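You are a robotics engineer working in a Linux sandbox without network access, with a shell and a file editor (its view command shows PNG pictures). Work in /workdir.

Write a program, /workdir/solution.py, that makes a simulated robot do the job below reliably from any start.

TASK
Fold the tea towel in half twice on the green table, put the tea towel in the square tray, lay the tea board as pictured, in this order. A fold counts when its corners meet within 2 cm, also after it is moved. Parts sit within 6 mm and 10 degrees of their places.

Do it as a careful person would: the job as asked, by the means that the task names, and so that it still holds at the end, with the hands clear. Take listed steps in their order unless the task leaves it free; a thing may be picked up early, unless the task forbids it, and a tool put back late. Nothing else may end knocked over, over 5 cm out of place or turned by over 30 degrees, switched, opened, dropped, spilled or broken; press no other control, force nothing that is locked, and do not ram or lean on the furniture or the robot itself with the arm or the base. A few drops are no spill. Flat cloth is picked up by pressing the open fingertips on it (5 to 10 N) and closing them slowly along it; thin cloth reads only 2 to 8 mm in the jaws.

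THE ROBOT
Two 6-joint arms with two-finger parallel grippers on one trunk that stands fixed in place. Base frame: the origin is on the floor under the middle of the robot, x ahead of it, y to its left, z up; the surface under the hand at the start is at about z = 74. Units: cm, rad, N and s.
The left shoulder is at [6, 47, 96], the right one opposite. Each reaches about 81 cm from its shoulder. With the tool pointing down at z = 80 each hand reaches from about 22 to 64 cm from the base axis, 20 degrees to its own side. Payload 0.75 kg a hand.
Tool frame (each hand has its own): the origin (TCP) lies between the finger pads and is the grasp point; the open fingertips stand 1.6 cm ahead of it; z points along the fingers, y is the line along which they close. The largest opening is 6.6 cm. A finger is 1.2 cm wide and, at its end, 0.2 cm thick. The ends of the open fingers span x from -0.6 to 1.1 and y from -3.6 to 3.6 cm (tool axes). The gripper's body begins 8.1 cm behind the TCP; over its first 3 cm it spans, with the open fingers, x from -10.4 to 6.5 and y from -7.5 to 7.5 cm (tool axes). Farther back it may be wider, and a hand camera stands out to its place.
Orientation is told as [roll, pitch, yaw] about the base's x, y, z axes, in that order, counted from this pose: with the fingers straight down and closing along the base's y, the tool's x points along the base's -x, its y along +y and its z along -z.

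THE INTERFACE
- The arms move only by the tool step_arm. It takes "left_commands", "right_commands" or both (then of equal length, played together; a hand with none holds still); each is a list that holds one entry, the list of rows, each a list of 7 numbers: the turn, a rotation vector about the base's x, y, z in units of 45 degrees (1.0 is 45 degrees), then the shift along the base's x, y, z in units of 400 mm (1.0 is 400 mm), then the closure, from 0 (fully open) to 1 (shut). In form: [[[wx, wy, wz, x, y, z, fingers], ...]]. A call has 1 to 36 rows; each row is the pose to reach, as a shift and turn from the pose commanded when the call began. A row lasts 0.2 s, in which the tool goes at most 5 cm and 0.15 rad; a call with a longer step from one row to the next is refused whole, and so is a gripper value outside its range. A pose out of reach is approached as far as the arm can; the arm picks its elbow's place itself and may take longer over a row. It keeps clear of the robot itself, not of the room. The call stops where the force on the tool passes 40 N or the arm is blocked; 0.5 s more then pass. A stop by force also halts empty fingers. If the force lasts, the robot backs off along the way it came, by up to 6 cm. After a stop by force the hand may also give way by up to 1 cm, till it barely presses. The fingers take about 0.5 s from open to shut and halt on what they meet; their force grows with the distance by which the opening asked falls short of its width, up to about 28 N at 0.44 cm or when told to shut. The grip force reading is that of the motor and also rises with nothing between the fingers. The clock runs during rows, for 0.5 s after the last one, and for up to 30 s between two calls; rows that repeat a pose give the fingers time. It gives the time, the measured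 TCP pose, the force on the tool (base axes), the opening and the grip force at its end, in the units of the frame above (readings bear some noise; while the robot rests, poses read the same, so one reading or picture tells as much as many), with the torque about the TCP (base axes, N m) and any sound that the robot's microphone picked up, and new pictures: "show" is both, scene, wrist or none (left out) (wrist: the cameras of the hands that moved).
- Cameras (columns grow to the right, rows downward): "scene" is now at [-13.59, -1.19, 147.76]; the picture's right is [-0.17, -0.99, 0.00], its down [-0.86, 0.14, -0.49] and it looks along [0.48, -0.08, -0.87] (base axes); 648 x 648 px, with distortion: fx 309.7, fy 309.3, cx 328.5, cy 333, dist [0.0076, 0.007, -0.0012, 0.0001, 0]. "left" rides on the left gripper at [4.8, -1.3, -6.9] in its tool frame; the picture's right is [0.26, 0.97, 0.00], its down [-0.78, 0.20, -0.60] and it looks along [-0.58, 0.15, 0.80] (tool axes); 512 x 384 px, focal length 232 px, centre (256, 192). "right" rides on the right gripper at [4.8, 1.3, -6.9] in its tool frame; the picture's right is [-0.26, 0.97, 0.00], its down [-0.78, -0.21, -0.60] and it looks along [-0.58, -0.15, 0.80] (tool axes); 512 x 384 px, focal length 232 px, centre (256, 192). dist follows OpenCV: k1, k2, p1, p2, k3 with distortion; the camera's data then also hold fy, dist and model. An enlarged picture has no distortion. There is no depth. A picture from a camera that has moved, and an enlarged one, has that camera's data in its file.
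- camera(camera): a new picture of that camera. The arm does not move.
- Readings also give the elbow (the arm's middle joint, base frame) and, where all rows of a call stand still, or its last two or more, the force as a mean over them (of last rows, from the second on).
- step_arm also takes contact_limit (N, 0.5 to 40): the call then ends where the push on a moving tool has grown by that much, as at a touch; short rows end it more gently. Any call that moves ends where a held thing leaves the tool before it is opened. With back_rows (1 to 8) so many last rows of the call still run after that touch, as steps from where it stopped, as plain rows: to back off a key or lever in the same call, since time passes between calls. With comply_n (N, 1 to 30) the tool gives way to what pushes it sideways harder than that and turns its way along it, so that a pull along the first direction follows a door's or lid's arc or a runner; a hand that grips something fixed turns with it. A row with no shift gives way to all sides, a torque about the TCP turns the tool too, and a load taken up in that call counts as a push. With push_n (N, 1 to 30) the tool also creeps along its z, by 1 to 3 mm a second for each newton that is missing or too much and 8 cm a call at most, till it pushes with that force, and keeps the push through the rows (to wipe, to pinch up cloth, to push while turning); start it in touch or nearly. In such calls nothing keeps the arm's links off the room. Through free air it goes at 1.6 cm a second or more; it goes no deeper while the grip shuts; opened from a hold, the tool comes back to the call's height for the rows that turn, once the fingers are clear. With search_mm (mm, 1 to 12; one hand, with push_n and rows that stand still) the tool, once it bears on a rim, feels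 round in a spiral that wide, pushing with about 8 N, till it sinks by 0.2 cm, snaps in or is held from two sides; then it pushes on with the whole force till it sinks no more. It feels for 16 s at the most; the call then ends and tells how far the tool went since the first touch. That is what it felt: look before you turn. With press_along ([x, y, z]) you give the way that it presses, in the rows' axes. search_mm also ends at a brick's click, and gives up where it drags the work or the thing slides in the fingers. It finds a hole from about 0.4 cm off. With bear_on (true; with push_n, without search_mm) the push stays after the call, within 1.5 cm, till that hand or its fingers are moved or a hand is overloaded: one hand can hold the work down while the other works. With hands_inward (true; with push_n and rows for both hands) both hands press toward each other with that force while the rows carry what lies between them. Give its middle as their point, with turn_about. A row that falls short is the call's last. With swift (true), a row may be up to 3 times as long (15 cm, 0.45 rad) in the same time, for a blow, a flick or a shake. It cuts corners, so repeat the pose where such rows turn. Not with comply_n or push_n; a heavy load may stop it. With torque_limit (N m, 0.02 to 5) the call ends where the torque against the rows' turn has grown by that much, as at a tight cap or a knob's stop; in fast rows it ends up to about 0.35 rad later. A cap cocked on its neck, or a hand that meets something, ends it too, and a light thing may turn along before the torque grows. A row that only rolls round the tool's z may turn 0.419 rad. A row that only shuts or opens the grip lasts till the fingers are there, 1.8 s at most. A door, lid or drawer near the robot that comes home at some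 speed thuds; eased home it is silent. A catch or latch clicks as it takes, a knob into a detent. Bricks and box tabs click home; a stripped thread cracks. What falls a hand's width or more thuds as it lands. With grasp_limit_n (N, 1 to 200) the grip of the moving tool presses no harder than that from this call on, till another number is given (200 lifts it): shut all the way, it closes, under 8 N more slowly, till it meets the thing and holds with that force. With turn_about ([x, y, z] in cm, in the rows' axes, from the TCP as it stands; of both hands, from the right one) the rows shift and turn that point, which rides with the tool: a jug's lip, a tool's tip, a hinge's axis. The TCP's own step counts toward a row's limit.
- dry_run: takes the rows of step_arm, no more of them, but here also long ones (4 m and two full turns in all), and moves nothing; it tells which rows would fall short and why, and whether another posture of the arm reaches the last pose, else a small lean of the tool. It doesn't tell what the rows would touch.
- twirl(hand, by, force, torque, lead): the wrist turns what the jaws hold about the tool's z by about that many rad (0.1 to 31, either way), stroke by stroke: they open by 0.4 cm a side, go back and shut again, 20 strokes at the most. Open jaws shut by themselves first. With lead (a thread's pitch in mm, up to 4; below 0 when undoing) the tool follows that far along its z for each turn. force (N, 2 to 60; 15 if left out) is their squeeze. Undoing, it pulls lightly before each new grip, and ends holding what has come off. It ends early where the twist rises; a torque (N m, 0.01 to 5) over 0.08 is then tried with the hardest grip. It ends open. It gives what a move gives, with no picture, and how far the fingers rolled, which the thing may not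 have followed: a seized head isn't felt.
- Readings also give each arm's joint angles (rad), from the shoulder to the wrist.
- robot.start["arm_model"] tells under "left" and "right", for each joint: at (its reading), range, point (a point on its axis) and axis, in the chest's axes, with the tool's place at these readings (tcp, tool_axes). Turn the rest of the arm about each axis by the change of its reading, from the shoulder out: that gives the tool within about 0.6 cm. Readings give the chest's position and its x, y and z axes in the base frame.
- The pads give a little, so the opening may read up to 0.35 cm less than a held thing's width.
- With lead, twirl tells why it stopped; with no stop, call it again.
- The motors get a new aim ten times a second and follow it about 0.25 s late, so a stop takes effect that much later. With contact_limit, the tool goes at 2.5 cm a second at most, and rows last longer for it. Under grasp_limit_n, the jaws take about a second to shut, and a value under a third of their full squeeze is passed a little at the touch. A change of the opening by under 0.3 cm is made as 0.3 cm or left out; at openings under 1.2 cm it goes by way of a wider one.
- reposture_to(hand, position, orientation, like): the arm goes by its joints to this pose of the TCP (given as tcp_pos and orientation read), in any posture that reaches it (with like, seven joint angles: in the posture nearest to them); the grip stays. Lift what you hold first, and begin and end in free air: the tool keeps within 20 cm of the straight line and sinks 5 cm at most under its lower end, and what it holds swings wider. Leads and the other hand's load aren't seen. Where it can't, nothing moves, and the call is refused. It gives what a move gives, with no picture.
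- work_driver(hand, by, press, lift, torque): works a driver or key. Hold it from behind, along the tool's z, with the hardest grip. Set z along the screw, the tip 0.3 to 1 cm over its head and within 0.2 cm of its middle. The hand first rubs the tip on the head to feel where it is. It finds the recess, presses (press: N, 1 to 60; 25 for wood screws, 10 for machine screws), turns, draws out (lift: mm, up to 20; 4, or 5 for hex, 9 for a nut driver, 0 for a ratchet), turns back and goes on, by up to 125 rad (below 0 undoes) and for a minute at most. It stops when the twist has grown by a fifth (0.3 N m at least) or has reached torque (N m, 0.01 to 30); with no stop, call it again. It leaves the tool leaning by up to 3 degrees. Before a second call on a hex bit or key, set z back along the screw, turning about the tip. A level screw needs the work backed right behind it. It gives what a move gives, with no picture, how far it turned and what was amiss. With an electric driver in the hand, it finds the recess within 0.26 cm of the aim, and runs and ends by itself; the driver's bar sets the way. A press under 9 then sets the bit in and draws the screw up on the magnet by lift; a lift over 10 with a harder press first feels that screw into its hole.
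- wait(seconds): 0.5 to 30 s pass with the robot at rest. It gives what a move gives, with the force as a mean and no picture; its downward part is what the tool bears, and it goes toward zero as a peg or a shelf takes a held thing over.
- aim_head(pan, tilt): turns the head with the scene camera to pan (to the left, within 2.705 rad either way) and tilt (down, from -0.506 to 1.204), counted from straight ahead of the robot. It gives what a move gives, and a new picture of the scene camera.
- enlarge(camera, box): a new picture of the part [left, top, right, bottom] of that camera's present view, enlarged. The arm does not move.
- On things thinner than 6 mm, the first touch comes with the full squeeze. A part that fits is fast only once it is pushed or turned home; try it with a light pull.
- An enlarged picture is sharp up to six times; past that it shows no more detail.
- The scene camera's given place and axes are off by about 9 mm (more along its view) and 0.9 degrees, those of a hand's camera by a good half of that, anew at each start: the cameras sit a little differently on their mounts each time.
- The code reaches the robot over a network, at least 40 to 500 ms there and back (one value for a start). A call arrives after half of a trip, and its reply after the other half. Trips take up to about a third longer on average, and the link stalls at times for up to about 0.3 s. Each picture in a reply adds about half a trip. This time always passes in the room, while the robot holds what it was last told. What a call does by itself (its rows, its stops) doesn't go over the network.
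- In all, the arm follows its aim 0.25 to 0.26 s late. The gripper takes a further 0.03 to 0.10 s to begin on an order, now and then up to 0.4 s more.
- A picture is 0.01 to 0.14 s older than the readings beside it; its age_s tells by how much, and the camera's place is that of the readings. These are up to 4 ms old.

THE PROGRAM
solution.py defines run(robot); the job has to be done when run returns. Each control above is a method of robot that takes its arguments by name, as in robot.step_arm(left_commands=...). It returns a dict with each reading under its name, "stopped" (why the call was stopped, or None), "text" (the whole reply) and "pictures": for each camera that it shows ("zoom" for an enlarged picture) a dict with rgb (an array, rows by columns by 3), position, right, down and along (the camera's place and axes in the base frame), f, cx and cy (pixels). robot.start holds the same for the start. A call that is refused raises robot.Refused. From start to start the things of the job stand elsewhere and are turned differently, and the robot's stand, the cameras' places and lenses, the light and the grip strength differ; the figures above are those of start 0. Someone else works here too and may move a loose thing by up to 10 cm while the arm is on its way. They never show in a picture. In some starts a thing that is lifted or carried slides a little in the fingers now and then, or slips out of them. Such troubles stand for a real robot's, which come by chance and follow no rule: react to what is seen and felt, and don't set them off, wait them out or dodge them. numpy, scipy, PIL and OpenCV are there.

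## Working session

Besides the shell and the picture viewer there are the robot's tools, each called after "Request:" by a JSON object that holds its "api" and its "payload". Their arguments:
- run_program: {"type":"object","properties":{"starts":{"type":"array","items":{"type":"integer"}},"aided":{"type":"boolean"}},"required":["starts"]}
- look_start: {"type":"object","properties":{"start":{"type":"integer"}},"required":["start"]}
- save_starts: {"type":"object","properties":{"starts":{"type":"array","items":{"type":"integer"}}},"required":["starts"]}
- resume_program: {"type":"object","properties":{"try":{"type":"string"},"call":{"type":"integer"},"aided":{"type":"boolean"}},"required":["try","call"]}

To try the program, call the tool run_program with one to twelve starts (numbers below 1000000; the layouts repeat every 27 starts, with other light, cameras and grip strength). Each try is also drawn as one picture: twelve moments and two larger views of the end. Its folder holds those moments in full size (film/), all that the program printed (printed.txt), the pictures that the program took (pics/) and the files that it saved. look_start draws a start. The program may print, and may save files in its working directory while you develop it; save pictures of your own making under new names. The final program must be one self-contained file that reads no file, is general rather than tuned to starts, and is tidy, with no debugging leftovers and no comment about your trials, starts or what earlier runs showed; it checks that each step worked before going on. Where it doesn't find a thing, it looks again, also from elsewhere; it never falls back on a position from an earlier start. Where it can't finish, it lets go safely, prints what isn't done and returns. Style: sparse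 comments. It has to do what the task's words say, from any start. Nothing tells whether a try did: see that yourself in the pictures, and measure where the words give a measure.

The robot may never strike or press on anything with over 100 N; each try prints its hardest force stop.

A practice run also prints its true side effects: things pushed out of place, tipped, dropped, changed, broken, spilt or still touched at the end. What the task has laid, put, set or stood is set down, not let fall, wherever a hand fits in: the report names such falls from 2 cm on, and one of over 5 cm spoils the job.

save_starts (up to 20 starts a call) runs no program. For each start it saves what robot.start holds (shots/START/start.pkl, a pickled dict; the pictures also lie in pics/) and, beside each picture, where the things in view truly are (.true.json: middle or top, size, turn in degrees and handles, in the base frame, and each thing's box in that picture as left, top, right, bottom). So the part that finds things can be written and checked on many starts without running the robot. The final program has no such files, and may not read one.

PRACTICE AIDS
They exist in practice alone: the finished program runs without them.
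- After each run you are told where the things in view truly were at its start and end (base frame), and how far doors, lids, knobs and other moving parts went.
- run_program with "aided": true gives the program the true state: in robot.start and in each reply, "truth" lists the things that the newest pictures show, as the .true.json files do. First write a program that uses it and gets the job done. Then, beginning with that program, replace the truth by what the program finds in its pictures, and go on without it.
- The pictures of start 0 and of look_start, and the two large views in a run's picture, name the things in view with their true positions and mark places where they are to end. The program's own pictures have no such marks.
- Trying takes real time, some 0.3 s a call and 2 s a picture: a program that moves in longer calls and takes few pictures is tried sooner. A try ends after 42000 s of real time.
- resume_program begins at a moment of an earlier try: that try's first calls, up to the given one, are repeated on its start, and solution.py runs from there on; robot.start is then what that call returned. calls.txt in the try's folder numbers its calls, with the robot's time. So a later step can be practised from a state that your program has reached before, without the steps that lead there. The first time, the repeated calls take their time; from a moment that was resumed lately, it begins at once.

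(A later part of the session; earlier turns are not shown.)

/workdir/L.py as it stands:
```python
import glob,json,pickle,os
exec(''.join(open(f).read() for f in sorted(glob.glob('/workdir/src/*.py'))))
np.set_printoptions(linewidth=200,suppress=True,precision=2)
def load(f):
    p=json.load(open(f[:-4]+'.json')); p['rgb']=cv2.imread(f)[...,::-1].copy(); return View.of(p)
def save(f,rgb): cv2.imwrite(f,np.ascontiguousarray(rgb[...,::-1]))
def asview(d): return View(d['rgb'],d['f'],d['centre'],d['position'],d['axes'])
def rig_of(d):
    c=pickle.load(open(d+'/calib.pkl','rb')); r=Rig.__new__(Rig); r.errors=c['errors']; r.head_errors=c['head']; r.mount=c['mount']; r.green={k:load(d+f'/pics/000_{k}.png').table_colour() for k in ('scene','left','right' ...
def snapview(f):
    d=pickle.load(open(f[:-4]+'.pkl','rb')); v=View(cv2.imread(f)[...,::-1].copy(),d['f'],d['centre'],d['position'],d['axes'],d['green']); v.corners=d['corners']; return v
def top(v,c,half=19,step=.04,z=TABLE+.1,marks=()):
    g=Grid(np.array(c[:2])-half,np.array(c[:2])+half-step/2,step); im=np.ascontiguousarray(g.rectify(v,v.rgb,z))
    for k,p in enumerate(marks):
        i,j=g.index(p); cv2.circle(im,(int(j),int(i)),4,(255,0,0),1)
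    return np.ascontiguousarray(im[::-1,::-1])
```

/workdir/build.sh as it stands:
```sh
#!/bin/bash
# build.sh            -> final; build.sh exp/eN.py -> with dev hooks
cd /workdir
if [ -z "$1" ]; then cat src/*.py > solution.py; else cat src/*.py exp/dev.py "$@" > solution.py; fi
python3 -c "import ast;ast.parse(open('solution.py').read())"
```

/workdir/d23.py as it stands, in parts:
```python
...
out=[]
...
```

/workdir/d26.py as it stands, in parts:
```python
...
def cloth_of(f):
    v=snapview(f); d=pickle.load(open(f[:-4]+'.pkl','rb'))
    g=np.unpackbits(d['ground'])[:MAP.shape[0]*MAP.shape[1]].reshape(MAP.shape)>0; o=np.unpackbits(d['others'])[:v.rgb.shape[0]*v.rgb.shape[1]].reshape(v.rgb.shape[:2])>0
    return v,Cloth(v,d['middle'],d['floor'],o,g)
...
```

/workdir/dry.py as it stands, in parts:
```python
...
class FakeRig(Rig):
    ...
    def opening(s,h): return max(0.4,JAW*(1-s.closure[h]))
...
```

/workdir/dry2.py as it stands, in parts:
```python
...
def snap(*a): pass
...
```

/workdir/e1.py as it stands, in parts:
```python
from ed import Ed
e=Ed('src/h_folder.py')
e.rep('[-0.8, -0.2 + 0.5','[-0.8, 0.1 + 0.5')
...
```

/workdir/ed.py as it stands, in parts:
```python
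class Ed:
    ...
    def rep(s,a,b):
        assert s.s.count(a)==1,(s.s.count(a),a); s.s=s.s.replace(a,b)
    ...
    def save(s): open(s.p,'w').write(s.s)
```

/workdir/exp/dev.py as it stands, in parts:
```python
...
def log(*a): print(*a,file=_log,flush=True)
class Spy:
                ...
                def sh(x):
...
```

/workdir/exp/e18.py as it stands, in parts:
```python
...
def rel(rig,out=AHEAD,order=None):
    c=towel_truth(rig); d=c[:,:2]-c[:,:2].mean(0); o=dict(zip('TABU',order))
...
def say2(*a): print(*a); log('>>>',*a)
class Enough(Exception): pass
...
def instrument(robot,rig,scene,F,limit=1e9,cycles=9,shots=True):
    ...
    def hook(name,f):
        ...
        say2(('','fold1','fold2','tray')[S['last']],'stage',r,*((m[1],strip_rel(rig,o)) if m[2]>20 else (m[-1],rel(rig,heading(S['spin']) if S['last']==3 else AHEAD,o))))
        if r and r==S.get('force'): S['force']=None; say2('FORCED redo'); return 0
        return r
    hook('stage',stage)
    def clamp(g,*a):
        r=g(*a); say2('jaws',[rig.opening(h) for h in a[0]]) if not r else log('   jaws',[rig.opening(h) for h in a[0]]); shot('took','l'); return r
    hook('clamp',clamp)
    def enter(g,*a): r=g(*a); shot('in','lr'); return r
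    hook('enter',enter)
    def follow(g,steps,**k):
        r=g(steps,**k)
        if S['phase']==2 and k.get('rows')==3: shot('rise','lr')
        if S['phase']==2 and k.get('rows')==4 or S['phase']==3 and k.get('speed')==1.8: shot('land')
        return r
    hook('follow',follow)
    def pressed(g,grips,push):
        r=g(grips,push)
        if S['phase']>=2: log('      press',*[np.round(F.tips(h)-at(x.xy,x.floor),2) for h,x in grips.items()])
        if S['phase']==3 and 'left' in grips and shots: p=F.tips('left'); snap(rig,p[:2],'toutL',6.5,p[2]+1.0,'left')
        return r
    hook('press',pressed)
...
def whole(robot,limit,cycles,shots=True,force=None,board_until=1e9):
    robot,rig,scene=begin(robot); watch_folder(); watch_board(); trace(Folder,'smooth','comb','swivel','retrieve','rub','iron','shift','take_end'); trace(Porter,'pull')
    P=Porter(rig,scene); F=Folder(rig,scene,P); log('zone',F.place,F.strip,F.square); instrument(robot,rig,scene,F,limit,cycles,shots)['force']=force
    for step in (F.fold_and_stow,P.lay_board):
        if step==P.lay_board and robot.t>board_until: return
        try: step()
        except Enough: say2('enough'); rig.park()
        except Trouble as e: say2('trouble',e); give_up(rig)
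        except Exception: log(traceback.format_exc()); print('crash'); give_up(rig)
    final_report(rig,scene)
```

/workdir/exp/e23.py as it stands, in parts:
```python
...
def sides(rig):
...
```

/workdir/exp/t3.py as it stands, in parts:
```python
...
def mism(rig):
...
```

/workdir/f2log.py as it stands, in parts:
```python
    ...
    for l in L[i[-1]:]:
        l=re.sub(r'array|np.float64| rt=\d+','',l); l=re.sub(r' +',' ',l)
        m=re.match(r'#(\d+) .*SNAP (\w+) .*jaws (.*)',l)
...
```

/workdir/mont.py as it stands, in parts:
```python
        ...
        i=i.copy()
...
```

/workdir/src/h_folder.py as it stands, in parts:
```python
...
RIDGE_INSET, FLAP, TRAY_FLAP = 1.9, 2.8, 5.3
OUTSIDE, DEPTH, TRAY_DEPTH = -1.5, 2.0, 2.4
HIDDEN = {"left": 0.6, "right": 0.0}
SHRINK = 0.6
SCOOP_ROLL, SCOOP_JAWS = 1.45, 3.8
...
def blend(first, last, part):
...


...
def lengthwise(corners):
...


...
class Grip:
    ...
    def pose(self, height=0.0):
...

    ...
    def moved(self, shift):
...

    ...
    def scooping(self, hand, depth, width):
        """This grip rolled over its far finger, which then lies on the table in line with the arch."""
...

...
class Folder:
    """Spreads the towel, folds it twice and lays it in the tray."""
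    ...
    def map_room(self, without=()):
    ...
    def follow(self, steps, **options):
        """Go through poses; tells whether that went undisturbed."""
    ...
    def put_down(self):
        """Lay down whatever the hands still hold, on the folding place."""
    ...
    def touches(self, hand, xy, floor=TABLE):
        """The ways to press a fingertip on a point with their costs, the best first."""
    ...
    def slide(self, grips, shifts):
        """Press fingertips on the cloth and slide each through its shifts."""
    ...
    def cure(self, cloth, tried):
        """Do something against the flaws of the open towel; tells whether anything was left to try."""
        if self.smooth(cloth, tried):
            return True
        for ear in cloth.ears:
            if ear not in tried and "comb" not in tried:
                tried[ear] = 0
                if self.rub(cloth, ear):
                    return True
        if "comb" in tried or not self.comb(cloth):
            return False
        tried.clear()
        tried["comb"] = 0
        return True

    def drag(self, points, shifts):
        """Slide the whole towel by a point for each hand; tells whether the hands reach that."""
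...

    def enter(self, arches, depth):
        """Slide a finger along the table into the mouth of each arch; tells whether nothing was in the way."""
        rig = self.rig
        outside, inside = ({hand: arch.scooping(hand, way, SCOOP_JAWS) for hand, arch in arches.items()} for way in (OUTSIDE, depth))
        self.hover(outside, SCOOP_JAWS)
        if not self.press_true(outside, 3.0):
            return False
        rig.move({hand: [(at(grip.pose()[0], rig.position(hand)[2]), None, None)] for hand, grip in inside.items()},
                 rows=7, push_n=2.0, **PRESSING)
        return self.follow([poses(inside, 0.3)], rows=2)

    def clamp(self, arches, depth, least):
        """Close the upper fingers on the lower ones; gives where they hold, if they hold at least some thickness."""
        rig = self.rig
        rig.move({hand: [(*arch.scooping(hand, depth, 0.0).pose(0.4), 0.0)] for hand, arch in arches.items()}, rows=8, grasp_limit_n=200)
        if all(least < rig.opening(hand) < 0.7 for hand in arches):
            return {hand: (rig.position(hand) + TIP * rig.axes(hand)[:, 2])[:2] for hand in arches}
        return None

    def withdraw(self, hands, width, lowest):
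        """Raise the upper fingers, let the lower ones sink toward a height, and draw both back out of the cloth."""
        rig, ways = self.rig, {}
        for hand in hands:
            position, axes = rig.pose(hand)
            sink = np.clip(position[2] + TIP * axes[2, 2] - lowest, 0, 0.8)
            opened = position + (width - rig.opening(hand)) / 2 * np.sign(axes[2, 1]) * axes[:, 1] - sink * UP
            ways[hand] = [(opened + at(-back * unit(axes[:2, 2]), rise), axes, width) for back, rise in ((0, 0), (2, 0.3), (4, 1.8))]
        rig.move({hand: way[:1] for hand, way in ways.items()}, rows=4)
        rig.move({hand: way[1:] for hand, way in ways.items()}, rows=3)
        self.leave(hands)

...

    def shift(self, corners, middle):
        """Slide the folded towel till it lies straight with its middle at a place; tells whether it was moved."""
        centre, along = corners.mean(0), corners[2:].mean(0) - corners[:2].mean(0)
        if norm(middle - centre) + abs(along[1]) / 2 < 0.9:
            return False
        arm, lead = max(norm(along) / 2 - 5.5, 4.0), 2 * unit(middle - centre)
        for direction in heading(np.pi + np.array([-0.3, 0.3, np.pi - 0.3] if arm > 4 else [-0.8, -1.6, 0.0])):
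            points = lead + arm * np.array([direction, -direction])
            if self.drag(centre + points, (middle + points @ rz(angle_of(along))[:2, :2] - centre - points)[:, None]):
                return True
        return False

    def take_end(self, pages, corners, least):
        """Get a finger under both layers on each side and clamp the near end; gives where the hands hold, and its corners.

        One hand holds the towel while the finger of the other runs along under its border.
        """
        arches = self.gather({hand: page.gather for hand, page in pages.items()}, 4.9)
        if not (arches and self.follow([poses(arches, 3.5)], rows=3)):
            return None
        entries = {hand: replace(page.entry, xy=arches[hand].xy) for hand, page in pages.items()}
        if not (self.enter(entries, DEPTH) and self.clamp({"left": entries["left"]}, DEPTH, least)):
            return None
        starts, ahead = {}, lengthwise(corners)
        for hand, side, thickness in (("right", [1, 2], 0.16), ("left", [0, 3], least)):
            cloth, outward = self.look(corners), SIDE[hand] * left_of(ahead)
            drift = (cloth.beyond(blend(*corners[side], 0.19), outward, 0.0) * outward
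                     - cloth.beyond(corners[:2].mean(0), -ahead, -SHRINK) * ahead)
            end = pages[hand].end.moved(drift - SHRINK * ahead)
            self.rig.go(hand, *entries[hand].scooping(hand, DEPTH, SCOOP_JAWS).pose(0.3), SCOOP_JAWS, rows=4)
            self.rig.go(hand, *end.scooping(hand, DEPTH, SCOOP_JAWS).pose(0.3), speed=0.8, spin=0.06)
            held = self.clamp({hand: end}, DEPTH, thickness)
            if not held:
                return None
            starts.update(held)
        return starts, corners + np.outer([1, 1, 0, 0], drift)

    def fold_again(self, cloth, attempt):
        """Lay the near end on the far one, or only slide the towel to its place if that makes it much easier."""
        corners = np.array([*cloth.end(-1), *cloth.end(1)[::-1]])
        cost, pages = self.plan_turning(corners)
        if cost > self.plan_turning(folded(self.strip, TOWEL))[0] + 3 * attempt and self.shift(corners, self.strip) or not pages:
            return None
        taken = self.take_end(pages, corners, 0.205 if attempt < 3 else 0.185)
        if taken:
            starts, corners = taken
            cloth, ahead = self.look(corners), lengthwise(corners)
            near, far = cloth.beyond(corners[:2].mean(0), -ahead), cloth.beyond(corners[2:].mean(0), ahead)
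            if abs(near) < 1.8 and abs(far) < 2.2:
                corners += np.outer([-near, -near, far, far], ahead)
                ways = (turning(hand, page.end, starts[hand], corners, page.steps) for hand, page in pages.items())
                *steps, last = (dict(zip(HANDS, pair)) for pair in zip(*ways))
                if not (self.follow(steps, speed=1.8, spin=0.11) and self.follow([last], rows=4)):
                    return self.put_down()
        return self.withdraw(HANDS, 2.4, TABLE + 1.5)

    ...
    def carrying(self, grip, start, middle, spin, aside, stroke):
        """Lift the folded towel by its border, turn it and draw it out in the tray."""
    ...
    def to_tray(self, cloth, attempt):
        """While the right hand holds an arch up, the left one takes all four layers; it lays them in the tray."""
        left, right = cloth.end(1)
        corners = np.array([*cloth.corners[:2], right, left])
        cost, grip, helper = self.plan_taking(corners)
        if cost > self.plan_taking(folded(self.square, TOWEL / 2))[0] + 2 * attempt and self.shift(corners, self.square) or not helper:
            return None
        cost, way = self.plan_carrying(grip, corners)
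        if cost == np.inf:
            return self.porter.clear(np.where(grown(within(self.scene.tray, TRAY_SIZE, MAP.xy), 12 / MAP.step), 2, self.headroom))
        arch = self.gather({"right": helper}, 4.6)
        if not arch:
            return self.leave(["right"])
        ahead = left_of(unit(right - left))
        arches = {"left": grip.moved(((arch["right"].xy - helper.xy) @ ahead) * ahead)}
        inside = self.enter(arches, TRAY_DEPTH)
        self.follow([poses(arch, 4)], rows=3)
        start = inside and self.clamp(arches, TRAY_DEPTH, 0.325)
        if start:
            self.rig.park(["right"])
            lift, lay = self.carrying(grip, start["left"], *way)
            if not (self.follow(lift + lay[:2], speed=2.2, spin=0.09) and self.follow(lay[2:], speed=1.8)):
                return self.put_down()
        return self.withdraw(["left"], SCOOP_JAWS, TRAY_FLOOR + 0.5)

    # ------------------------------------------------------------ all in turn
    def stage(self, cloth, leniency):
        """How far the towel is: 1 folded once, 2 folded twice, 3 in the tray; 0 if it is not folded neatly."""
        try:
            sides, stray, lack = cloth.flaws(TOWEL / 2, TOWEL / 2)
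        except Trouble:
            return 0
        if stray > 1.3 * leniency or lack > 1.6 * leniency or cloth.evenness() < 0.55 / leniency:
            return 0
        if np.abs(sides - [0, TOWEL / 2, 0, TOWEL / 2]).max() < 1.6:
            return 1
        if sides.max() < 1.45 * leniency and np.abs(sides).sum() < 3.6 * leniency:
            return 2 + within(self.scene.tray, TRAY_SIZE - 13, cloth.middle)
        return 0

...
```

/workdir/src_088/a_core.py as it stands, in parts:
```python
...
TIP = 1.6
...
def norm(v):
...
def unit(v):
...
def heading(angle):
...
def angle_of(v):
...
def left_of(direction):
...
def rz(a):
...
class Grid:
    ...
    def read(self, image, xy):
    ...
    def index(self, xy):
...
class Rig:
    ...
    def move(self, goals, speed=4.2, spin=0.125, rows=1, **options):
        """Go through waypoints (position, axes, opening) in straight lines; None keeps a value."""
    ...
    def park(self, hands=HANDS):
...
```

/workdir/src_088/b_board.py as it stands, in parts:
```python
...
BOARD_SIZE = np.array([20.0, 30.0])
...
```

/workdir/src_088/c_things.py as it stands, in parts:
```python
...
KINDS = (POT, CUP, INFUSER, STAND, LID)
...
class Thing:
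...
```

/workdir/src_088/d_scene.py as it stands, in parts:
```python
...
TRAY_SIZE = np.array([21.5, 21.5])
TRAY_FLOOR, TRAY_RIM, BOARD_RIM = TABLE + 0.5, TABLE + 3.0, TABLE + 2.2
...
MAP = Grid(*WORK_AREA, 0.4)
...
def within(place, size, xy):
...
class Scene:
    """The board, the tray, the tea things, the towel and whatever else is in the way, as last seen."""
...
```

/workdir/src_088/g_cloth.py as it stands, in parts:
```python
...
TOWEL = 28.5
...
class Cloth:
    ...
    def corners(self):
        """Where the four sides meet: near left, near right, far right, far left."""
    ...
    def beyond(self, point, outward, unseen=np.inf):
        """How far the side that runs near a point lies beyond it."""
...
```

```bash
cd /workdir && grep -n "def load_state" -A14 exp/*.py | head -30; cat > d32.py <<'E'
from d26 import *
import glob
for d in sorted(glob.glob('runs/08[38]_start*')):
    L=open(d+'/log.txt').read().split('\n'); out=[]; z=[l for l in L if l.startswith('zone')][0]
    place=np.array([float(v) for v in z.split('[')[1].split(']')[0].split()])
    for i,l in enumerate(L):
        m=re.match(r'STATE st(\d+)',l)
        if m and L[i+1].startswith('   area') and float(L[i+1].split()[1])>0.76:
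            n=[int(x[1:].split()[0]) for x in L[:i] if re.match(r'#\d+ t=\S+ rt=\d+ SNAP \[',x)][-1]
            S=pickle.load(open(f'{d}/st{m[1]}.pkl','rb'))['scene']
            sc=Scene.__new__(Scene); sc.__dict__.update(S if isinstance(S,dict) else S.__dict__)
            v,cl=cloth_of(d+'/s%03d.png'%n)
            def gap(place,size,xy): return norm(np.maximum(np.abs((xy-place[:2])@rz(place[2])[:2,:2])-size/2,0)).min()
            g=min(gap(sc.board,BOARD_SIZE,cl.outline),gap(sc.tray,TRAY_SIZE,cl.outline))
            out.append('%.1f%s'%(g,'' if g>1 else '(%d:%.0f,%.0f)'%(n,*(cl.middle-place))))
    print(d[5:],*out,flush=True)
E
python d32.py
```

```text
exp/dev.py:92:def load_state(robot,path):
exp/dev.py-93-    d=pickle.load(open(path,'rb')); robot=Spy(robot); robot.n=d['n']; robot.gauge=d['gauge']
exp/dev.py-94-    rig=Rig.__new__(Rig); rig.__dict__.update(d['rig']); rig.robot=robot; rig.reading=robot.start; rig.lens={k:View(**v) for k,v in d['lens'].items()}
exp/dev.py-95-    scene=Scene.__new__(Scene); scene.__dict__.update(d['scene']); scene.rig=rig
exp/dev.py-96-    scene.loose,scene.laid=[[Thing(KINDS[k],f,y,p) for k,f,y,p in d[n]] for n in('loose','laid')]
exp/dev.py-97-    return robot,rig,scene
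exp/dev.py-98-def towel_truth(rig):
exp/dev.py-99-    t=rig.robot.truth['tea towel']; return np.array(t['own_corners'])-at(rig.robot.gauge,0.)
exp/dev.py-100-def snap(rig,c,tag='',margin=21,z=TABLE,cam='scene'):
exp/dev.py-101-    v=rig.look(cam,at(c,z),margin); t=rig.robot.truth.get('tea towel',{})
exp/dev.py-102-    cv2.imwrite(f's{rig.robot.n:03d}_{tag}.png',v.rgb[...,::-1]); pickle.dump(dict(f=v.f,centre=v.centre,position=v.position,axes=v.axes,green=v.green,corners=towel_truth(rig)),open(f's{rig.robot.n:03d}_{tag}.pkl','wb'))
exp/dev.py-103-    log(f'#{rig.robot.n} t={rig.robot.t} rt={time.time()-_t0:.0f} SNAP {tag}',np.round(towel_truth(rig),1).tolist(),'open',t.get('lies_open'),'top',t.get('top_z'),'jaws',[rig.opening(h) for h in HANDS]); return v
083_start54 2.6 2.7 0.7(172:0,2) 0.5(185:1,2) 5.1 4.9 5.1 3.6
083_start55 2.7 1.4 1.1 0.4(165:2,1) 3.2 5.0 4.6 2.2 1.5 1.7 3.5 2.3 4.5 2.3 1.5 1.1 0.4(557:6,-0) 0.4(570:6,-0) 0.3(583:6,-0) 2.1 1.7 0.7(627:2,-0) 0.4(640:4,-1) 0.7(666:4,-1) 0.7(679:4,-0) 0.5(692:7,-1) 3.3 2.3 2.3
083_start59 3.0 1.9 1.5 0.4(167:2,1) 3.7 3.6 1.2 1.6 2.3 2.1 2.8 0.0(530:0,-4) 0.2(548:-0,3)
083_start61 1.9 1.5 1.7 1.2 0.8(474:2,1) 1.0 1.9 1.9 1.3 0.3(539:0,2) 0.3(552:0,2) 0.4(565:-9,1) 0.4(578:-1,1) 1.5 0.3(604:-0,1)
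083_start70 6.6 5.6 6.1 4.7 4.4 3.5 4.6 4.1 5.3 3.7 2.9 2.9 4.7 3.9 5.9 4.2 6.0 4.1 3.5 3.5 5.1 3.5 2.9 2.8 3.0 3.7 2.4 1.8 0.3(562:-1,4) 0.3(575:-1,4) 1.5 3.0 1.3 0.3(627:-1,4)
083_start71 0.0(166:2,-2) 0.0(179:2,-2) 0.0(192:4,-2) 0.7(205:3,-1) 0.9(218:4,-1) 1.0(231:4,-1) 2.7 2.6 1.8 2.3
083_start72 1.6 0.4(143:1,2) 0.3(156:1,3)
083_start73 5.0 5.8 6.0 5.9 6.2 3.6 5.3 4.4 3.1 7.2 6.9 6.9 6.9 6.8 6.3 3.3 3.9 2.4
083_start74 4.6 3.2 2.5 0.6(167:1,1) 0.4(180:2,1) 2.0 2.3 3.0 2.5 2.3 2.2 1.9 2.0 0.8(475:0,0)
083_start76 5.1 4.1 3.3 2.1 3.9 3.7 2.4 3.4 5.7 5.3 4.3 9.8 5.4 6.3 6.4 5.3 5.3 5.7 8.2 8.3 8.5
083_start77 0.6(141:2,0) 0.2(154:1,1) 0.0(167:1,1) 1.2 0.9(198:-2,1) 0.0(211:0,-0) 0.0(224:4,-1) 0.1(244:-0,1) 0.0(257:-1,2) 0.2(270:2,-1) 0.8(332:-3,-1) 0.6(345:-0,1) 1.5
083_start78 2.2 0.8(183:-0,-1) 0.0(196:-3,-1) 0.0(209:-5,0) 0.0(222:-4,-1) 0.2(261:-1,-1) 0.0(274:1,-1) 0.5(287:1,-0) 0.2(300:2,-1) 0.0(313:2,-1) 2.4 2.5 2.2 0.4(475:2,2) 0.3(488:-1,3) 0.3(501:1,3) 0.3(514:1,3) 2.4 0.6(545:-0,-2) 1.3 1.7
088_start108 3.5 3.7 4.6 3.9
088_start109 1.9 1.3 0.4(155:1,3)
088_start110 6.4 7.2 6.5
088_start111 5.1 5.5 4.0
088_start112 1.8 1.6 0.4(173:2,4) 1.0
088_start113 2.1 1.8 1.4 0.7(168:3,2) 1.6 1.5 2.0 1.8 1.5 2.0
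088_start114 5.8 5.2 5.3
088_start115 1.2 1.6 1.3 0.2(170:0,2) 0.2(183:1,2)
088_start116 2.4 3.0 2.8 2.3
088_start117 3.5 2.7 3.4 2.7
088_start118 2.4 3.0 2.9 1.6
088_start119 2.5 2.4 0.6(293:2,-0) 0.4(306:2,0) 0.3(319:4,-0) 0.3(332:5,-1) 0.4(345:5,-1) 1.3 1.7 0.7(384:7,-2)
```

```bash
cd /workdir && cat ed.py && cat > e_a.py <<'E'
from ed import Ed
e=Ed('src/h_folder.py')
e.rep('''OUTSIDE, DEPTH, TRAY_DEPTH = -1.5, 2.0, 2.4
''','''OUTSIDE, DEPTH, TRAY_DEPTH = -1.5, 2.0, 2.4
FIRST_DEPTHS = {"left": 1.4, "right": DEPTH}
''')
e.rep('''        """Do something against the flaws of the open towel; tells whether anything was left to try."""
''','''        """Do something against the flaws of the open towel; tells whether anything was left to try."""
        if "shift" not in tried and self.free[MAP.index(cloth.outline)].min() < 0.9 and self.shift(cloth.corners, self.place, 3.0):
            tried["shift"] = 0
            return True
''')
e.rep('''    def enter(self, arches, depth):''','''    def enter(self, arches, depths):''')
e.rep('''        outside, inside = ({hand: arch.scooping(hand, way, SCOOP_JAWS) for hand, arch in arches.items()} for way in (OUTSIDE, depth))
''','''        outside = {hand: arch.scooping(hand, OUTSIDE, SCOOP_JAWS) for hand, arch in arches.items()}
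        inside = {hand: arch.scooping(hand, depths[hand], SCOOP_JAWS) for hand, arch in arches.items()}
''')
e.rep('''    def clamp(self, arches, depth, least):
        """Close the upper fingers on the lower ones; gives where they hold, if they hold at least some thickness."""''',
'''    def clamp(self, arches, depth, least, most=0.7):
        """Close the upper fingers on the lower ones; gives where they hold, if what they hold has the right thickness."""''')
e.rep('least < rig.opening(hand) < 0.7 for','least < rig.opening(hand) < most for')
e.rep('''    def withdraw(self, hands, width, lowest):''','''    def hold_border(self, entry, least):
        """Clamp the open border, deeper if a layer is missed and less deep if the hem has rolled; gives the depth."""
        depth = FIRST_DEPTHS["left"]
        for most in (0.32, 0.32, 0.42):
            if self.clamp({"left": entry}, depth, least, most):
                return depth
            before, depth = depth, depth + (0.5 if self.rig.opening("left") <= least else -0.5)
            self.rig.move({"left": [(*entry.scooping("left", way, SCOOP_JAWS).pose(0.3), SCOOP_JAWS) for way in (before, depth)]}, rows=4)
        return None

    def withdraw(self, hands, width, lowest):''')
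s=e.s if hasattr(e,'s') else None
e.save()
s=open('src/h_folder.py').read()
a=s.index('    def shift(self, corners, middle):'); b=s.index('    def take_end(')
s=s[:a]+'''    def shift(self, corners, middle, least=0.9):
        """Slide the towel, kept taut, till it lies straight with its middle at a place; tells whether it was moved."""
        centre, along = corners.mean(0), corners[2:].mean(0) - corners[:2].mean(0)
        if norm(middle - centre) + abs(along[1]) / 2 < least:
            return False

        def shifts(points, stretch):
            ends = points + stretch * unit(points)
            return np.stack([part * (middle - centre) + ends @ rz(part * angle_of(along))[:2, :2] - points for part in (0.15, 0.55, 1)], 1)

        long, across = norm(along) > 0.75 * TOWEL, left_of(unit(along))
        for arm, angle in product((norm(along) / 2 - 3, 8.5), (np.pi, 0)) if long else product([4], (2.35, 1.55, np.pi)):
            points = np.outer([arm, -arm], heading(angle_of(along) + angle))
            lead = (norm(corners[0] - corners[1]) / 2 - 5) * unit(shifts(points, 0)[:, -1])
            points += np.outer(lead @ across, across) if long else lead
            if self.drag(centre + points, shifts(points, 0.8 * long)):
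                return True
        return False

'''+s[b:]
open('src/h_folder.py','w').write(s)
e=Ed('src/h_folder.py')
e.rep('''        if not (self.enter(entries, DEPTH) and self.clamp({"left": entries["left"]}, DEPTH, least)):
            return None
''','''        depths = dict(FIRST_DEPTHS, left=self.enter(entries, FIRST_DEPTHS) and self.hold_border(entries["left"], least))
        if not depths["left"]:
            return None
''')
e.rep('''entries[hand].scooping(hand, DEPTH, SCOOP_JAWS).pose(0.3), SCOOP_JAWS, rows=4)''','''entries[hand].scooping(hand, depths[hand], SCOOP_JAWS).pose(0.3), SCOOP_JAWS, rows=4)''')
e.rep('''            if abs(near) < 1.8 and abs(far) < 2.2:
                corners += np.outer([-near, -near, far, far], ahead)
''','''            aside = np.median([0.0, *(side * cloth.beyond(blend(*corners[border], 0.15), side * left_of(ahead)) - 0.2
                                      for side, border in ((1, [3, 0]), (-1, [2, 1])))])
            if abs(near) < 1.8 and abs(far) < 2.2 and abs(aside) < 1.2:
                corners += np.outer([-near, -near, far, far], ahead) + np.outer([0, 0, aside, aside], left_of(ahead))
''')
e.rep('''        inside = self.enter(arches, TRAY_DEPTH)
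''','''        inside = self.enter(arches, {"left": TRAY_DEPTH})
''')
e.rep('''        if start:
            self.rig.park(["right"])
            lift, lay = self.carrying(grip, start["left"], *way)
            if not (self.follow(lift + lay[:2], speed=2.2, spin=0.09) and self.follow(lay[2:], speed=1.8)):
                return self.put_down()
        return self.withdraw(["left"], SCOOP_JAWS, TRAY_FLOOR + 0.5)
''','''        if not start:
            return self.withdraw(["left"], SCOOP_JAWS, TRAY_FLOOR + 0.5)
        self.rig.park(["right"])
        lift, lay = self.carrying(grip, start["left"], *way)
        if not (self.follow(lift + lay[:2], speed=2.2, spin=0.09) and self.follow(lay[2:], speed=1.8)):
            return self.put_down()
        position, axes = self.rig.pose("left")
        self.withdraw(["left"], SCOOP_JAWS, TRAY_FLOOR + 0.5)
        return self.flatten((position + TIP * axes[:, 2])[:2], unit(axes[:2, 2]))

    def flatten(self, crest, inward):
        """Press out the arch that the finger has left in the border, toward the corners."""
        points = crest + 0.8 * left_of(inward) + np.outer([-0.5, 1.0], inward)
        for _, grip in [way for point in points for way in self.touches("left", point, TRAY_FLOOR)][:1]:
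            self.slide({"left": grip}, {"left": left_of(inward)})
''')
e.rep('''        if stray > 1.3 * leniency or lack''','''        stowed = within(self.scene.tray, TRAY_SIZE - 13, cloth.middle)
        if stray > (1.3 + 0.55 * stowed) * leniency or lack''')
e.rep('''        if sides.max() < 1.45 * leniency and np.abs(sides).sum() < 3.6 * leniency:
            return 2 + within(self.scene.tray, TRAY_SIZE - 13, cloth.middle)
''','''        if sides.max() < (1.45 + 0.25 * stowed) * leniency and np.abs(sides).sum() < 3.6 * leniency:
            return 2 + stowed
''')
e.save()
E
python e_a.py && diff <(cat src_088/h_folder.py) src/h_folder.py | grep -c '^[<>]'; cat dry.py; cat all27.py
```

```text
class Ed:
    def __init__(s,p): s.p=p; s.s=open(p).read()
    def rep(s,a,b):
        assert s.s.count(a)==1,(s.s.count(a),a); s.s=s.s.replace(a,b)
    def block(s,start,end,new):
        i=s.s.index(start); j=s.s.index(end,i) if end else len(s.s); s.s=s.s[:i]+new+s.s[j:]
    def save(s): open(s.p,'w').write(s.s)
87
# dry runs of Folder steps on saved states with a teleporting rig
from L import *
import time,sys
from seq import snapcloth
class FakeRig(Rig):
    def __init__(s):
        s.closure={h:0. for h in HANDS}; s.P={h:(PARK[h],tool(bearing(h,PARK[h]))) for h in HANDS}; s.worst=0; s.rows=0
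    def pose(s,h): return s.P[h]
    def opening(s,h): return max(0.4,JAW*(1-s.closure[h]))
    def play(s,tracks,**o):
        for h,r in tracks.items():
            s.P[h]=r[-1][:2]; s.closure[h]=r[-1][2]; s.worst=max(s.worst,*(strain(h,p,a) for p,a,_ in r))
        s.rows+=len(r)
def folder(path):
    d=pickle.load(open(path,'rb')); scene=Scene.__new__(Scene); scene.__dict__.update(d['scene']); rig=scene.rig=FakeRig()
    scene.loose,scene.laid=[[Thing(KINDS[k],f,y,p) for k,f,y,p in d[n]] for n in('loose','laid')]
    F=Folder.__new__(Folder); F.rig,F.scene,F.porter=rig,scene,Porter(rig,scene); F.__dict__.update(d['folder']); F.map_room()
    f=os.path.dirname(path)+'/s%03d.png'%(d['n']-1); v,cl=snapcloth(f); F.prepare=lambda *a:cl
    return F,cl,v
def states(run,s): return sorted(glob.glob(f'runs/{run}_start{s}/st*.pkl'),key=lambda p:int(p.split('/st')[-1][:-4]))
from fake import *
import sys
from multiprocessing import Pool
class FlatCloth:
    def __init__(s,c): s.c=c
    def middle_line(s): return [s.c+[0,TOWEL/2],s.c-[0,TOWEL/2]],np.array([0,-1.])
def one(s):
    t0=time.time(); S=fake_scene(s); P=Porter(None,S); S.survey=lambda:None; out=[]
    def carry(t,p,pl): out.append(f'{t.kind.name[-3:]}:{pl.hand[0]}{np.degrees(pl.lean):.0f}'); t.foot=p.foot; return True
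    P.carry=carry; old=[(t,t.foot.copy()) for t in S.loose]
    try: F=Folder(None,S,P)
    except Trouble as e: return f'{s} {e}',np.zeros((160,315,3),np.uint8)
    t1=time.time(); P.clear(F.headroom); F.map_room(); left=[t.kind.name for t in P.in_the_way(F.headroom)]
    c,pg=F.plan_turning(folded(F.strip,TOWEL)); around=[F.plan_turning(folded(F.strip+d,TOWEL))[0] for d in ([0,1.2],[0,-1.2],[1.2,0],[-1.2,0])]
    c2,g,hp=F.plan_taking(folded(F.square,TOWEL/2)); c3=F.plan_taking(folded(F.strip+[7.1,0],TOWEL/2))[0]; c4,way=F.plan_carrying(g,folded(F.square,TOWEL/2))
    t2=time.time(); hv=[F.plan_halving(FlatCloth(F.place),far) for far in ('right',)]
    txt=f'{s:2d} pl{F.place} strip{F.strip} turn {c:.1f} {np.round(around,0)} '+('' and ' '.join(f'{h[0]}[g{p.gather.pitch} e{p.entry.pitch} {p.end.pitch} sk{p.entry.yaw+SIDE[h]*np.pi/2:.2f},{p.end.yaw+SIDE[h]*np.pi/2:.2f} t{p.steps[6,1:]}]' for h,p in pg.items()) if pg else '')
    txt+=f' sq{F.square-F.strip-[7.125,0]} take {c2:.1f}/{c3:.1f} p{g.pitch} carry {c4:.1f} {np.array(way[1:])} halve '+' '.join(f'{h[0]:.1f} {h[2] and (h[2][0]-at(F.strip,0.),h[2][2:])}' for h in hv)+f' moves {len(out)} {"LEFT "+str(left) if left else ""} t{t1-t0:.0f},{t2-t1:.0f},{time.time()-t2:.0f}'
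    F.slide=lambda g,sh: out.append([round(x.pitch,1) for x in g.values()])
    if hv[0][2]:
        st=hv[0][2][0]; c=on_board(st,folded(np.zeros(2),TOWEL)); k=F.plan_turning(c)[0]; txt+=f' | there {k:.1f} shift {F.shift(c,F.strip)} {out[-1]}'
    txt+=f' sqshift {F.shift(folded(F.strip+[7.1,0],TOWEL/2),F.square)} {out[-1]} flat {F.shift(folded(F.place,TOWEL)+[[0,7],[0,-7],[0,-7],[0,7]],F.place-[4,0])}'
    h=S.heights(towel=0); im=np.zeros(MAP.shape+(3,),np.uint8); im[S.ground]=(170,210,170); im[S.ground&(F.headroom<4)]=(210,230,190); im[S.ground&(F.headroom<1.15)]=(240,245,215)
    im[within(at(F.strip,0.),np.array([TOWEL,TOWEL/2]),MAP.xy)]=(190,190,255); im[within(at(F.square,0.),np.array([TOWEL/2,TOWEL/2]),MAP.xy)]=(140,140,255); im[h>TABLE]=np.stack([np.clip(160-(h-TABLE)*25,0,255)]*3,-1)[h>TABLE]
    im=np.ascontiguousarray(im[::-1,::-1]); px=lambda p:(MAP.shape[1]-1-int(MAP.index(p)[1]),MAP.shape[0]-1-int(MAP.index(p)[0]))
    for t,o in old:
        if norm(t.foot-o)>1: cv2.line(im,px(o),px(t.foot),(255,0,0),1)
    im=np.ascontiguousarray(im[25:]); cv2.putText(im,str(s),(4,16),0,.5,(255,255,255),1)
    return txt,im
if __name__=='__main__':
    cv2.setNumThreads(1); L=[int(a) for a in sys.argv[1:]] or range(27); ims=[]
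    with Pool(2) as p:
        for txt,im in p.imap(one,L): print(txt,flush=True); ims.append(im)
    while len(ims)%4: ims.append(0*ims[0])
    save('pics/a.png',np.vstack([np.hstack(ims[i:i+4]) for i in range(0,len(ims),4)]))
```

```bash
cd /workdir && python - <<'E'
from ed import Ed
e=Ed('exp/e18.py')
e.rep("    hook('enter',enter)\n","""    hook('enter',enter)
    def flatten(g,*a):
        snap(rig,scene.tray[:2],'prepat',13,TRAY_FLOOR); say2('prepat',mism(rig)[-1],rel(rig,heading(S['spin']),S['o'])); return g(*a)
    hook('flatten',flatten)
""")
e.rep("'shift','take_end')","'shift','take_end','hold_border')")
e.save()
E
./build.sh && cat > d33.py <<'E'
from dry import *
from d26 import cloth_of
for run,s,n,goal in (('088',113,186,'strip'),('088',109,173,'strip'),('088',112,205,'strip'),('088',119,320,'place'),('088',119,346,'place'),('083',55,558,'place'),('083',71,180,'place'),('083',77,225,'place'),('088',111,245,'square')):
    d=f'runs/{run}_start{s}'; P=pickle.load(open(f'{d}/st{n}.pkl','rb')); scene=Scene.__new__(Scene); scene.__dict__.update(P['scene']); rig=scene.rig=FakeRig()
    scene.loose,scene.laid=[[Thing(KINDS[k],f,y,p) for k,f,y,p in P[m]] for m in('loose','laid')]
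    F=Folder.__new__(Folder); F.rig,F.scene=rig,scene; F.__dict__.update(P['folder']); F.map_room()
    v,cl=cloth_of(d+'/s%03d.png'%(n-1)); c=cl.corners; al=lengthwise(c)
    F.slide=lambda g,sh: print('   ',[(h,np.round([(x.xy-c.mean(0))@al,(x.xy-c.mean(0))@left_of(al)],1).tolist(),round(float(x.pitch),2),np.round(sh[h],1).tolist()) for h,x in g.items()])
    t0=time.time(); print(s,n,'slant %.2f'%angle_of(al),'off',np.round(getattr(F,goal)-c.mean(0),1),'free %.1f'%F.free[MAP.index(cl.outline)].min()); print('   ',F.shift(c,getattr(F,goal)+([-3,0] if goal=='square' else 0),3.0 if goal=='place' else .9),round(time.time()-t0,1))
E
python d33.py; python all27.py > all27c.txt; cut -d'|' -f2 all27c.txt | sed 's/np.float64//g' | cat -n
```

```text
113 186 slant -0.50 off [-3.   1.8] free 5.2
    [('left', [-11.4, -1.6], 0.38, [[-1.5, -0.3], [-3.2, -2.0], [-4.5, -4.0]]), ('right', [11.4, 1.3], 0.21, [[0.6, 0.8], [-0.1, 4.0], [-1.5, 7.5]])]
    True 0.0
109 173 slant -0.23 off [-5.9  3.4] free 5.3
    [('left', [-11.4, -0.2], 0.38, [[-1.7, 0.3], [-4.2, 0.6], [-6.9, 0.9]]), ('right', [11.4, 1.2], 0.38, [[-0.0, 0.8], [-2.3, 3.3], [-5.0, 6.1]])]
    True 0.0
112 205 slant -0.02 off [-0.5  4.9] free 2.4
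    [('left', [-11.5, 2.1], 0.21, [[-0.9, 0.9], [-1.1, 2.7], [-1.4, 4.8]]), ('right', [11.5, 2.1], 0.73, [[0.7, 0.9], [0.5, 2.9], [0.2, 5.2]])]
    True 0.0
119 320 slant 0.38 off [-3.7  0.7] free 0.4
    [('left', [-10.9, 8.0], 0.21, [[-1.1, 1.1], [-1.7, 3.4], [-2.1, 5.8]]), ('right', [10.9, -4.0], 0.52, [[0.2, -0.6], [-1.4, -2.2], [-3.6, -4.0]])]
    True 0.0
119 346 slant 0.53 off [-5.3  1.6] free 0.4
    [('left', [-10.7, 7.8], 0.38, [[-1.4, 1.4], [-2.7, 4.9], [-3.5, 8.5]]), ('right', [10.7, -2.0], 0.73, [[0.2, -0.4], [-1.5, -2.2], [-4.1, -4.3]])]
    True 0.0
55 558 slant 0.52 off [-6.4  0.4] free 0.0
    [('left', [-9.0, 8.1], 0.52, [[-1.5, 1.2], [-3.0, 3.8], [-4.1, 6.5]]), ('right', [9.0, -1.3], 0.52, [[0.0, -0.4], [-2.1, -2.2], [-5.1, -4.3]])]
    True 0.0
71 180 slant 0.14 off [-1.9  2.3] free 0.0
    [('left', [-10.3, 8.5], 0.38, [[-0.8, 1.0], [-1.1, 2.6], [-1.4, 4.3]]), ('right', [10.3, 5.0], 0.63, [[0.5, 0.6], [0.1, 0.9], [-0.3, 1.2]])]
    True 0.0
77 225 slant 0.32 off [-4.  1.] free 0.0
    [('left', [-10.0, 8.6], 0.63, [[-1.1, 1.1], [-1.8, 3.0], [-2.4, 5.1]]), ('right', [10.0, -2.1], 0.21, [[0.2, -0.3], [-1.3, -1.3], [-3.3, -2.3]])]
    True 0.0
111 245 slant -0.01 off [-0.1  0.2] free 12.9
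    [('left', [-5.0, 3.0], 0.63, [[-0.5, 0.0], [-1.7, 0.1], [-3.2, 0.2]]), ('right', [0.6, -2.7], 0.84, [[-0.5, 0.0], [-1.7, 0.1], [-3.1, 0.2]])]
    True 0.2
     1	 there 1.5 shift True [(0.2), (0.6)] sqshift True [(0.6), (0.8)] flat True
     2	 there inf shift True [(0.4), (0.4)] sqshift True [(0.7), (0.7)] flat True
     3	 there 0.7 shift False ser:r20 sqshift False ser:r20 flat True
     4	 there 0.7 shift False cup:l10 sqshift False cup:l10 flat True
     5	 there 4.4 shift True [(0.0), (0.8)] sqshift True [(0.7), (0.6)] flat True
     6	 there inf shift True [(0.4), (0.4)] sqshift True [(0.8), (0.5)] flat True
     7	 there 0.7 shift False cup:l38 sqshift True [(0.7), (0.7)] flat True
     8	 there 2.3 shift False cup:l20 sqshift False cup:l20 flat True
     9	 there 0.8 shift False cup:l20 sqshift True [(0.7), (0.7)] flat True
    10	 there 1.0 shift False cup:l20 sqshift True [(0.8), (0.6)] flat True
    11	 there 2.3 shift True [(0.2), (0.6)] sqshift True [(0.6), (0.8)] flat True
    12	 there inf shift True [(0.2), (0.5)] sqshift True [(0.7), (0.7)] flat True
    13	 there 0.7 shift False cup:l0 sqshift False cup:l0 flat True
    14	 there 1.3 shift False ser:l20 sqshift True [(0.6), (0.8)] flat True
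    15	 there 0.7 shift False lid:r10 sqshift False lid:r10 flat True
    16	 there 0.7 shift False and:l0 sqshift False and:l0 flat True
    17	 there inf shift True [(0.2), (0.4)] sqshift True [(0.7), (0.7)] flat True
    18	 there 2.6 shift True [(0.4), (0.5)] sqshift True [(0.7), (0.7)] flat True
    19	 there inf shift True [(0.4), (0.4)] sqshift False [(0.4), (0.4)] flat True
    20	 there 1.4 shift False and:l30 sqshift True [(0.7), (0.6)] flat True
    21	 there inf shift True [(0.2), (0.6)] sqshift True [(0.7), (0.7)] flat True
    22	 there 0.6 shift False cup:l0 sqshift False cup:l0 flat True
    23	 there inf shift True [(0.2), (0.5)] sqshift True [(0.8), (0.6)] flat True
    24	23 pl[ 43.6 -20.8] strip[ 39.15 -15.05] turn 4.3 [5. 5. 5. 5.]  sq[-9.  3.] take 0.7/inf p0.75 carry 1.0 [ 0.18 -0.3  18.  ] halve inf None moves 4  t4,4,0 sqshift False cup:r0 flat False
    25	 there inf shift True [(0.4), (0.4)] sqshift False [(0.4), (0.4)] flat True
    26	 there 1.4 shift False cup:l10 sqshift True [(0.7), (0.6)] flat True
    27	 there 0.7 shift False cup:l10 sqshift False cup:l10 flat True
```

```bash
cd /workdir && grep "^23" all27b.txt | sed 's/np.float64//g'; python all27.py 23 18 24 1 | cut -c1-200; grep -n "layout 23\|start%27==23" -r exp | head -3; ls -d runs/*_start{23,50,77,104} 2>/dev/null
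```

```text
23 pl[ 43.6 -20.8] strip[ 40.4 -16.3] turn 4.9 [5. 7. 7. 4.]  sq[-9.  3.] take 0.7/inf p0.75 carry 1.0 [ 0.18 -0.3  18.  ] halve inf None moves 4  t4,4,0 sqshift False cup:r0 flat True
23 pl[ 43.6 -20.8] strip[ 39.15 -15.05] turn 4.3 [5. 5. 5. 5.]  sq[-9.  3.] take 0.7/inf p0.75 carry 1.0 [ 0.18 -0.3  18.  ] halve inf None moves 4  t4,4,0 sqshift False cup:r0 flat False
18 pl[ 43.6 -14.4] strip[40.4  -8.65] turn 2.7 [2. 3. 4. 2.]  sq[-9.  0.] take 0.7/inf p0.7 carry 0.3 [-0.06  0.   18.  ] halve 6.2 (array([ 3.  , -1.5 , -0.25]), (0.15, 0.2)) moves 4  t5,4,4 | there 
24 pl[ 44.  -15.2] strip[41.65 -9.45] turn 2.9 [3. 3. 4. 3.]  sq[-9.  0.] take 0.6/inf p0.75 carry 0.4 [ 0.06  0.   18.  ] halve 6.6 (array([ 3. , -4.5, -0.5]), (0.15, 0.2)) moves 6  t5,5,3 | there in
 1 pl[ 44.  -12.8] strip[40.4  -7.05] turn 2.3 [2. 3. 3. 2.]  sq[-9.  0.] take 0.7/inf p0.7 carry 0.3 [ 0.18  0.   18.  ] halve 6.2 (array([ 3.  , -3.  , -0.25]), (0.15, 0.2)) moves 4  t4,3,3 | there 
runs/060_start23
runs/079_start50
runs/080_start104
runs/083_start77
```

View /workdir/pics/a.png

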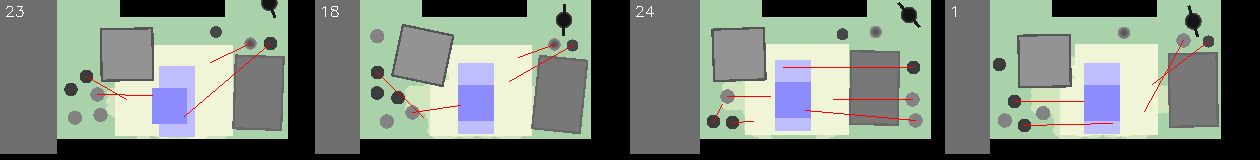

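```bash
cd /workdir && python - <<'E'
from ed import Ed
e=Ed('src/h_folder.py')
e.rep("product((norm(along) / 2 - 3, 8.5), (np.pi, 0)) if long","product((norm(along) / 2 - 3, 8.5), (np.pi, 2.85, 0)) if long")
e.save()
E
./build.sh && python all27.py 23 | cut -c150-; python names.py solution.py; cat > exp/r24.py <<'E'
CAP=[720,600]
def run(robot): whole(robot,560,2,board_until=0)
E
./build.sh exp/t3.py exp/e18.py exp/r24.py && python -c "import solution" && cp -r src src_089
```

```text
t4,4,0 sqshift False cup:r0 flat True
unused defs ['run']
unused globals ['run']
unknown attrs []
```

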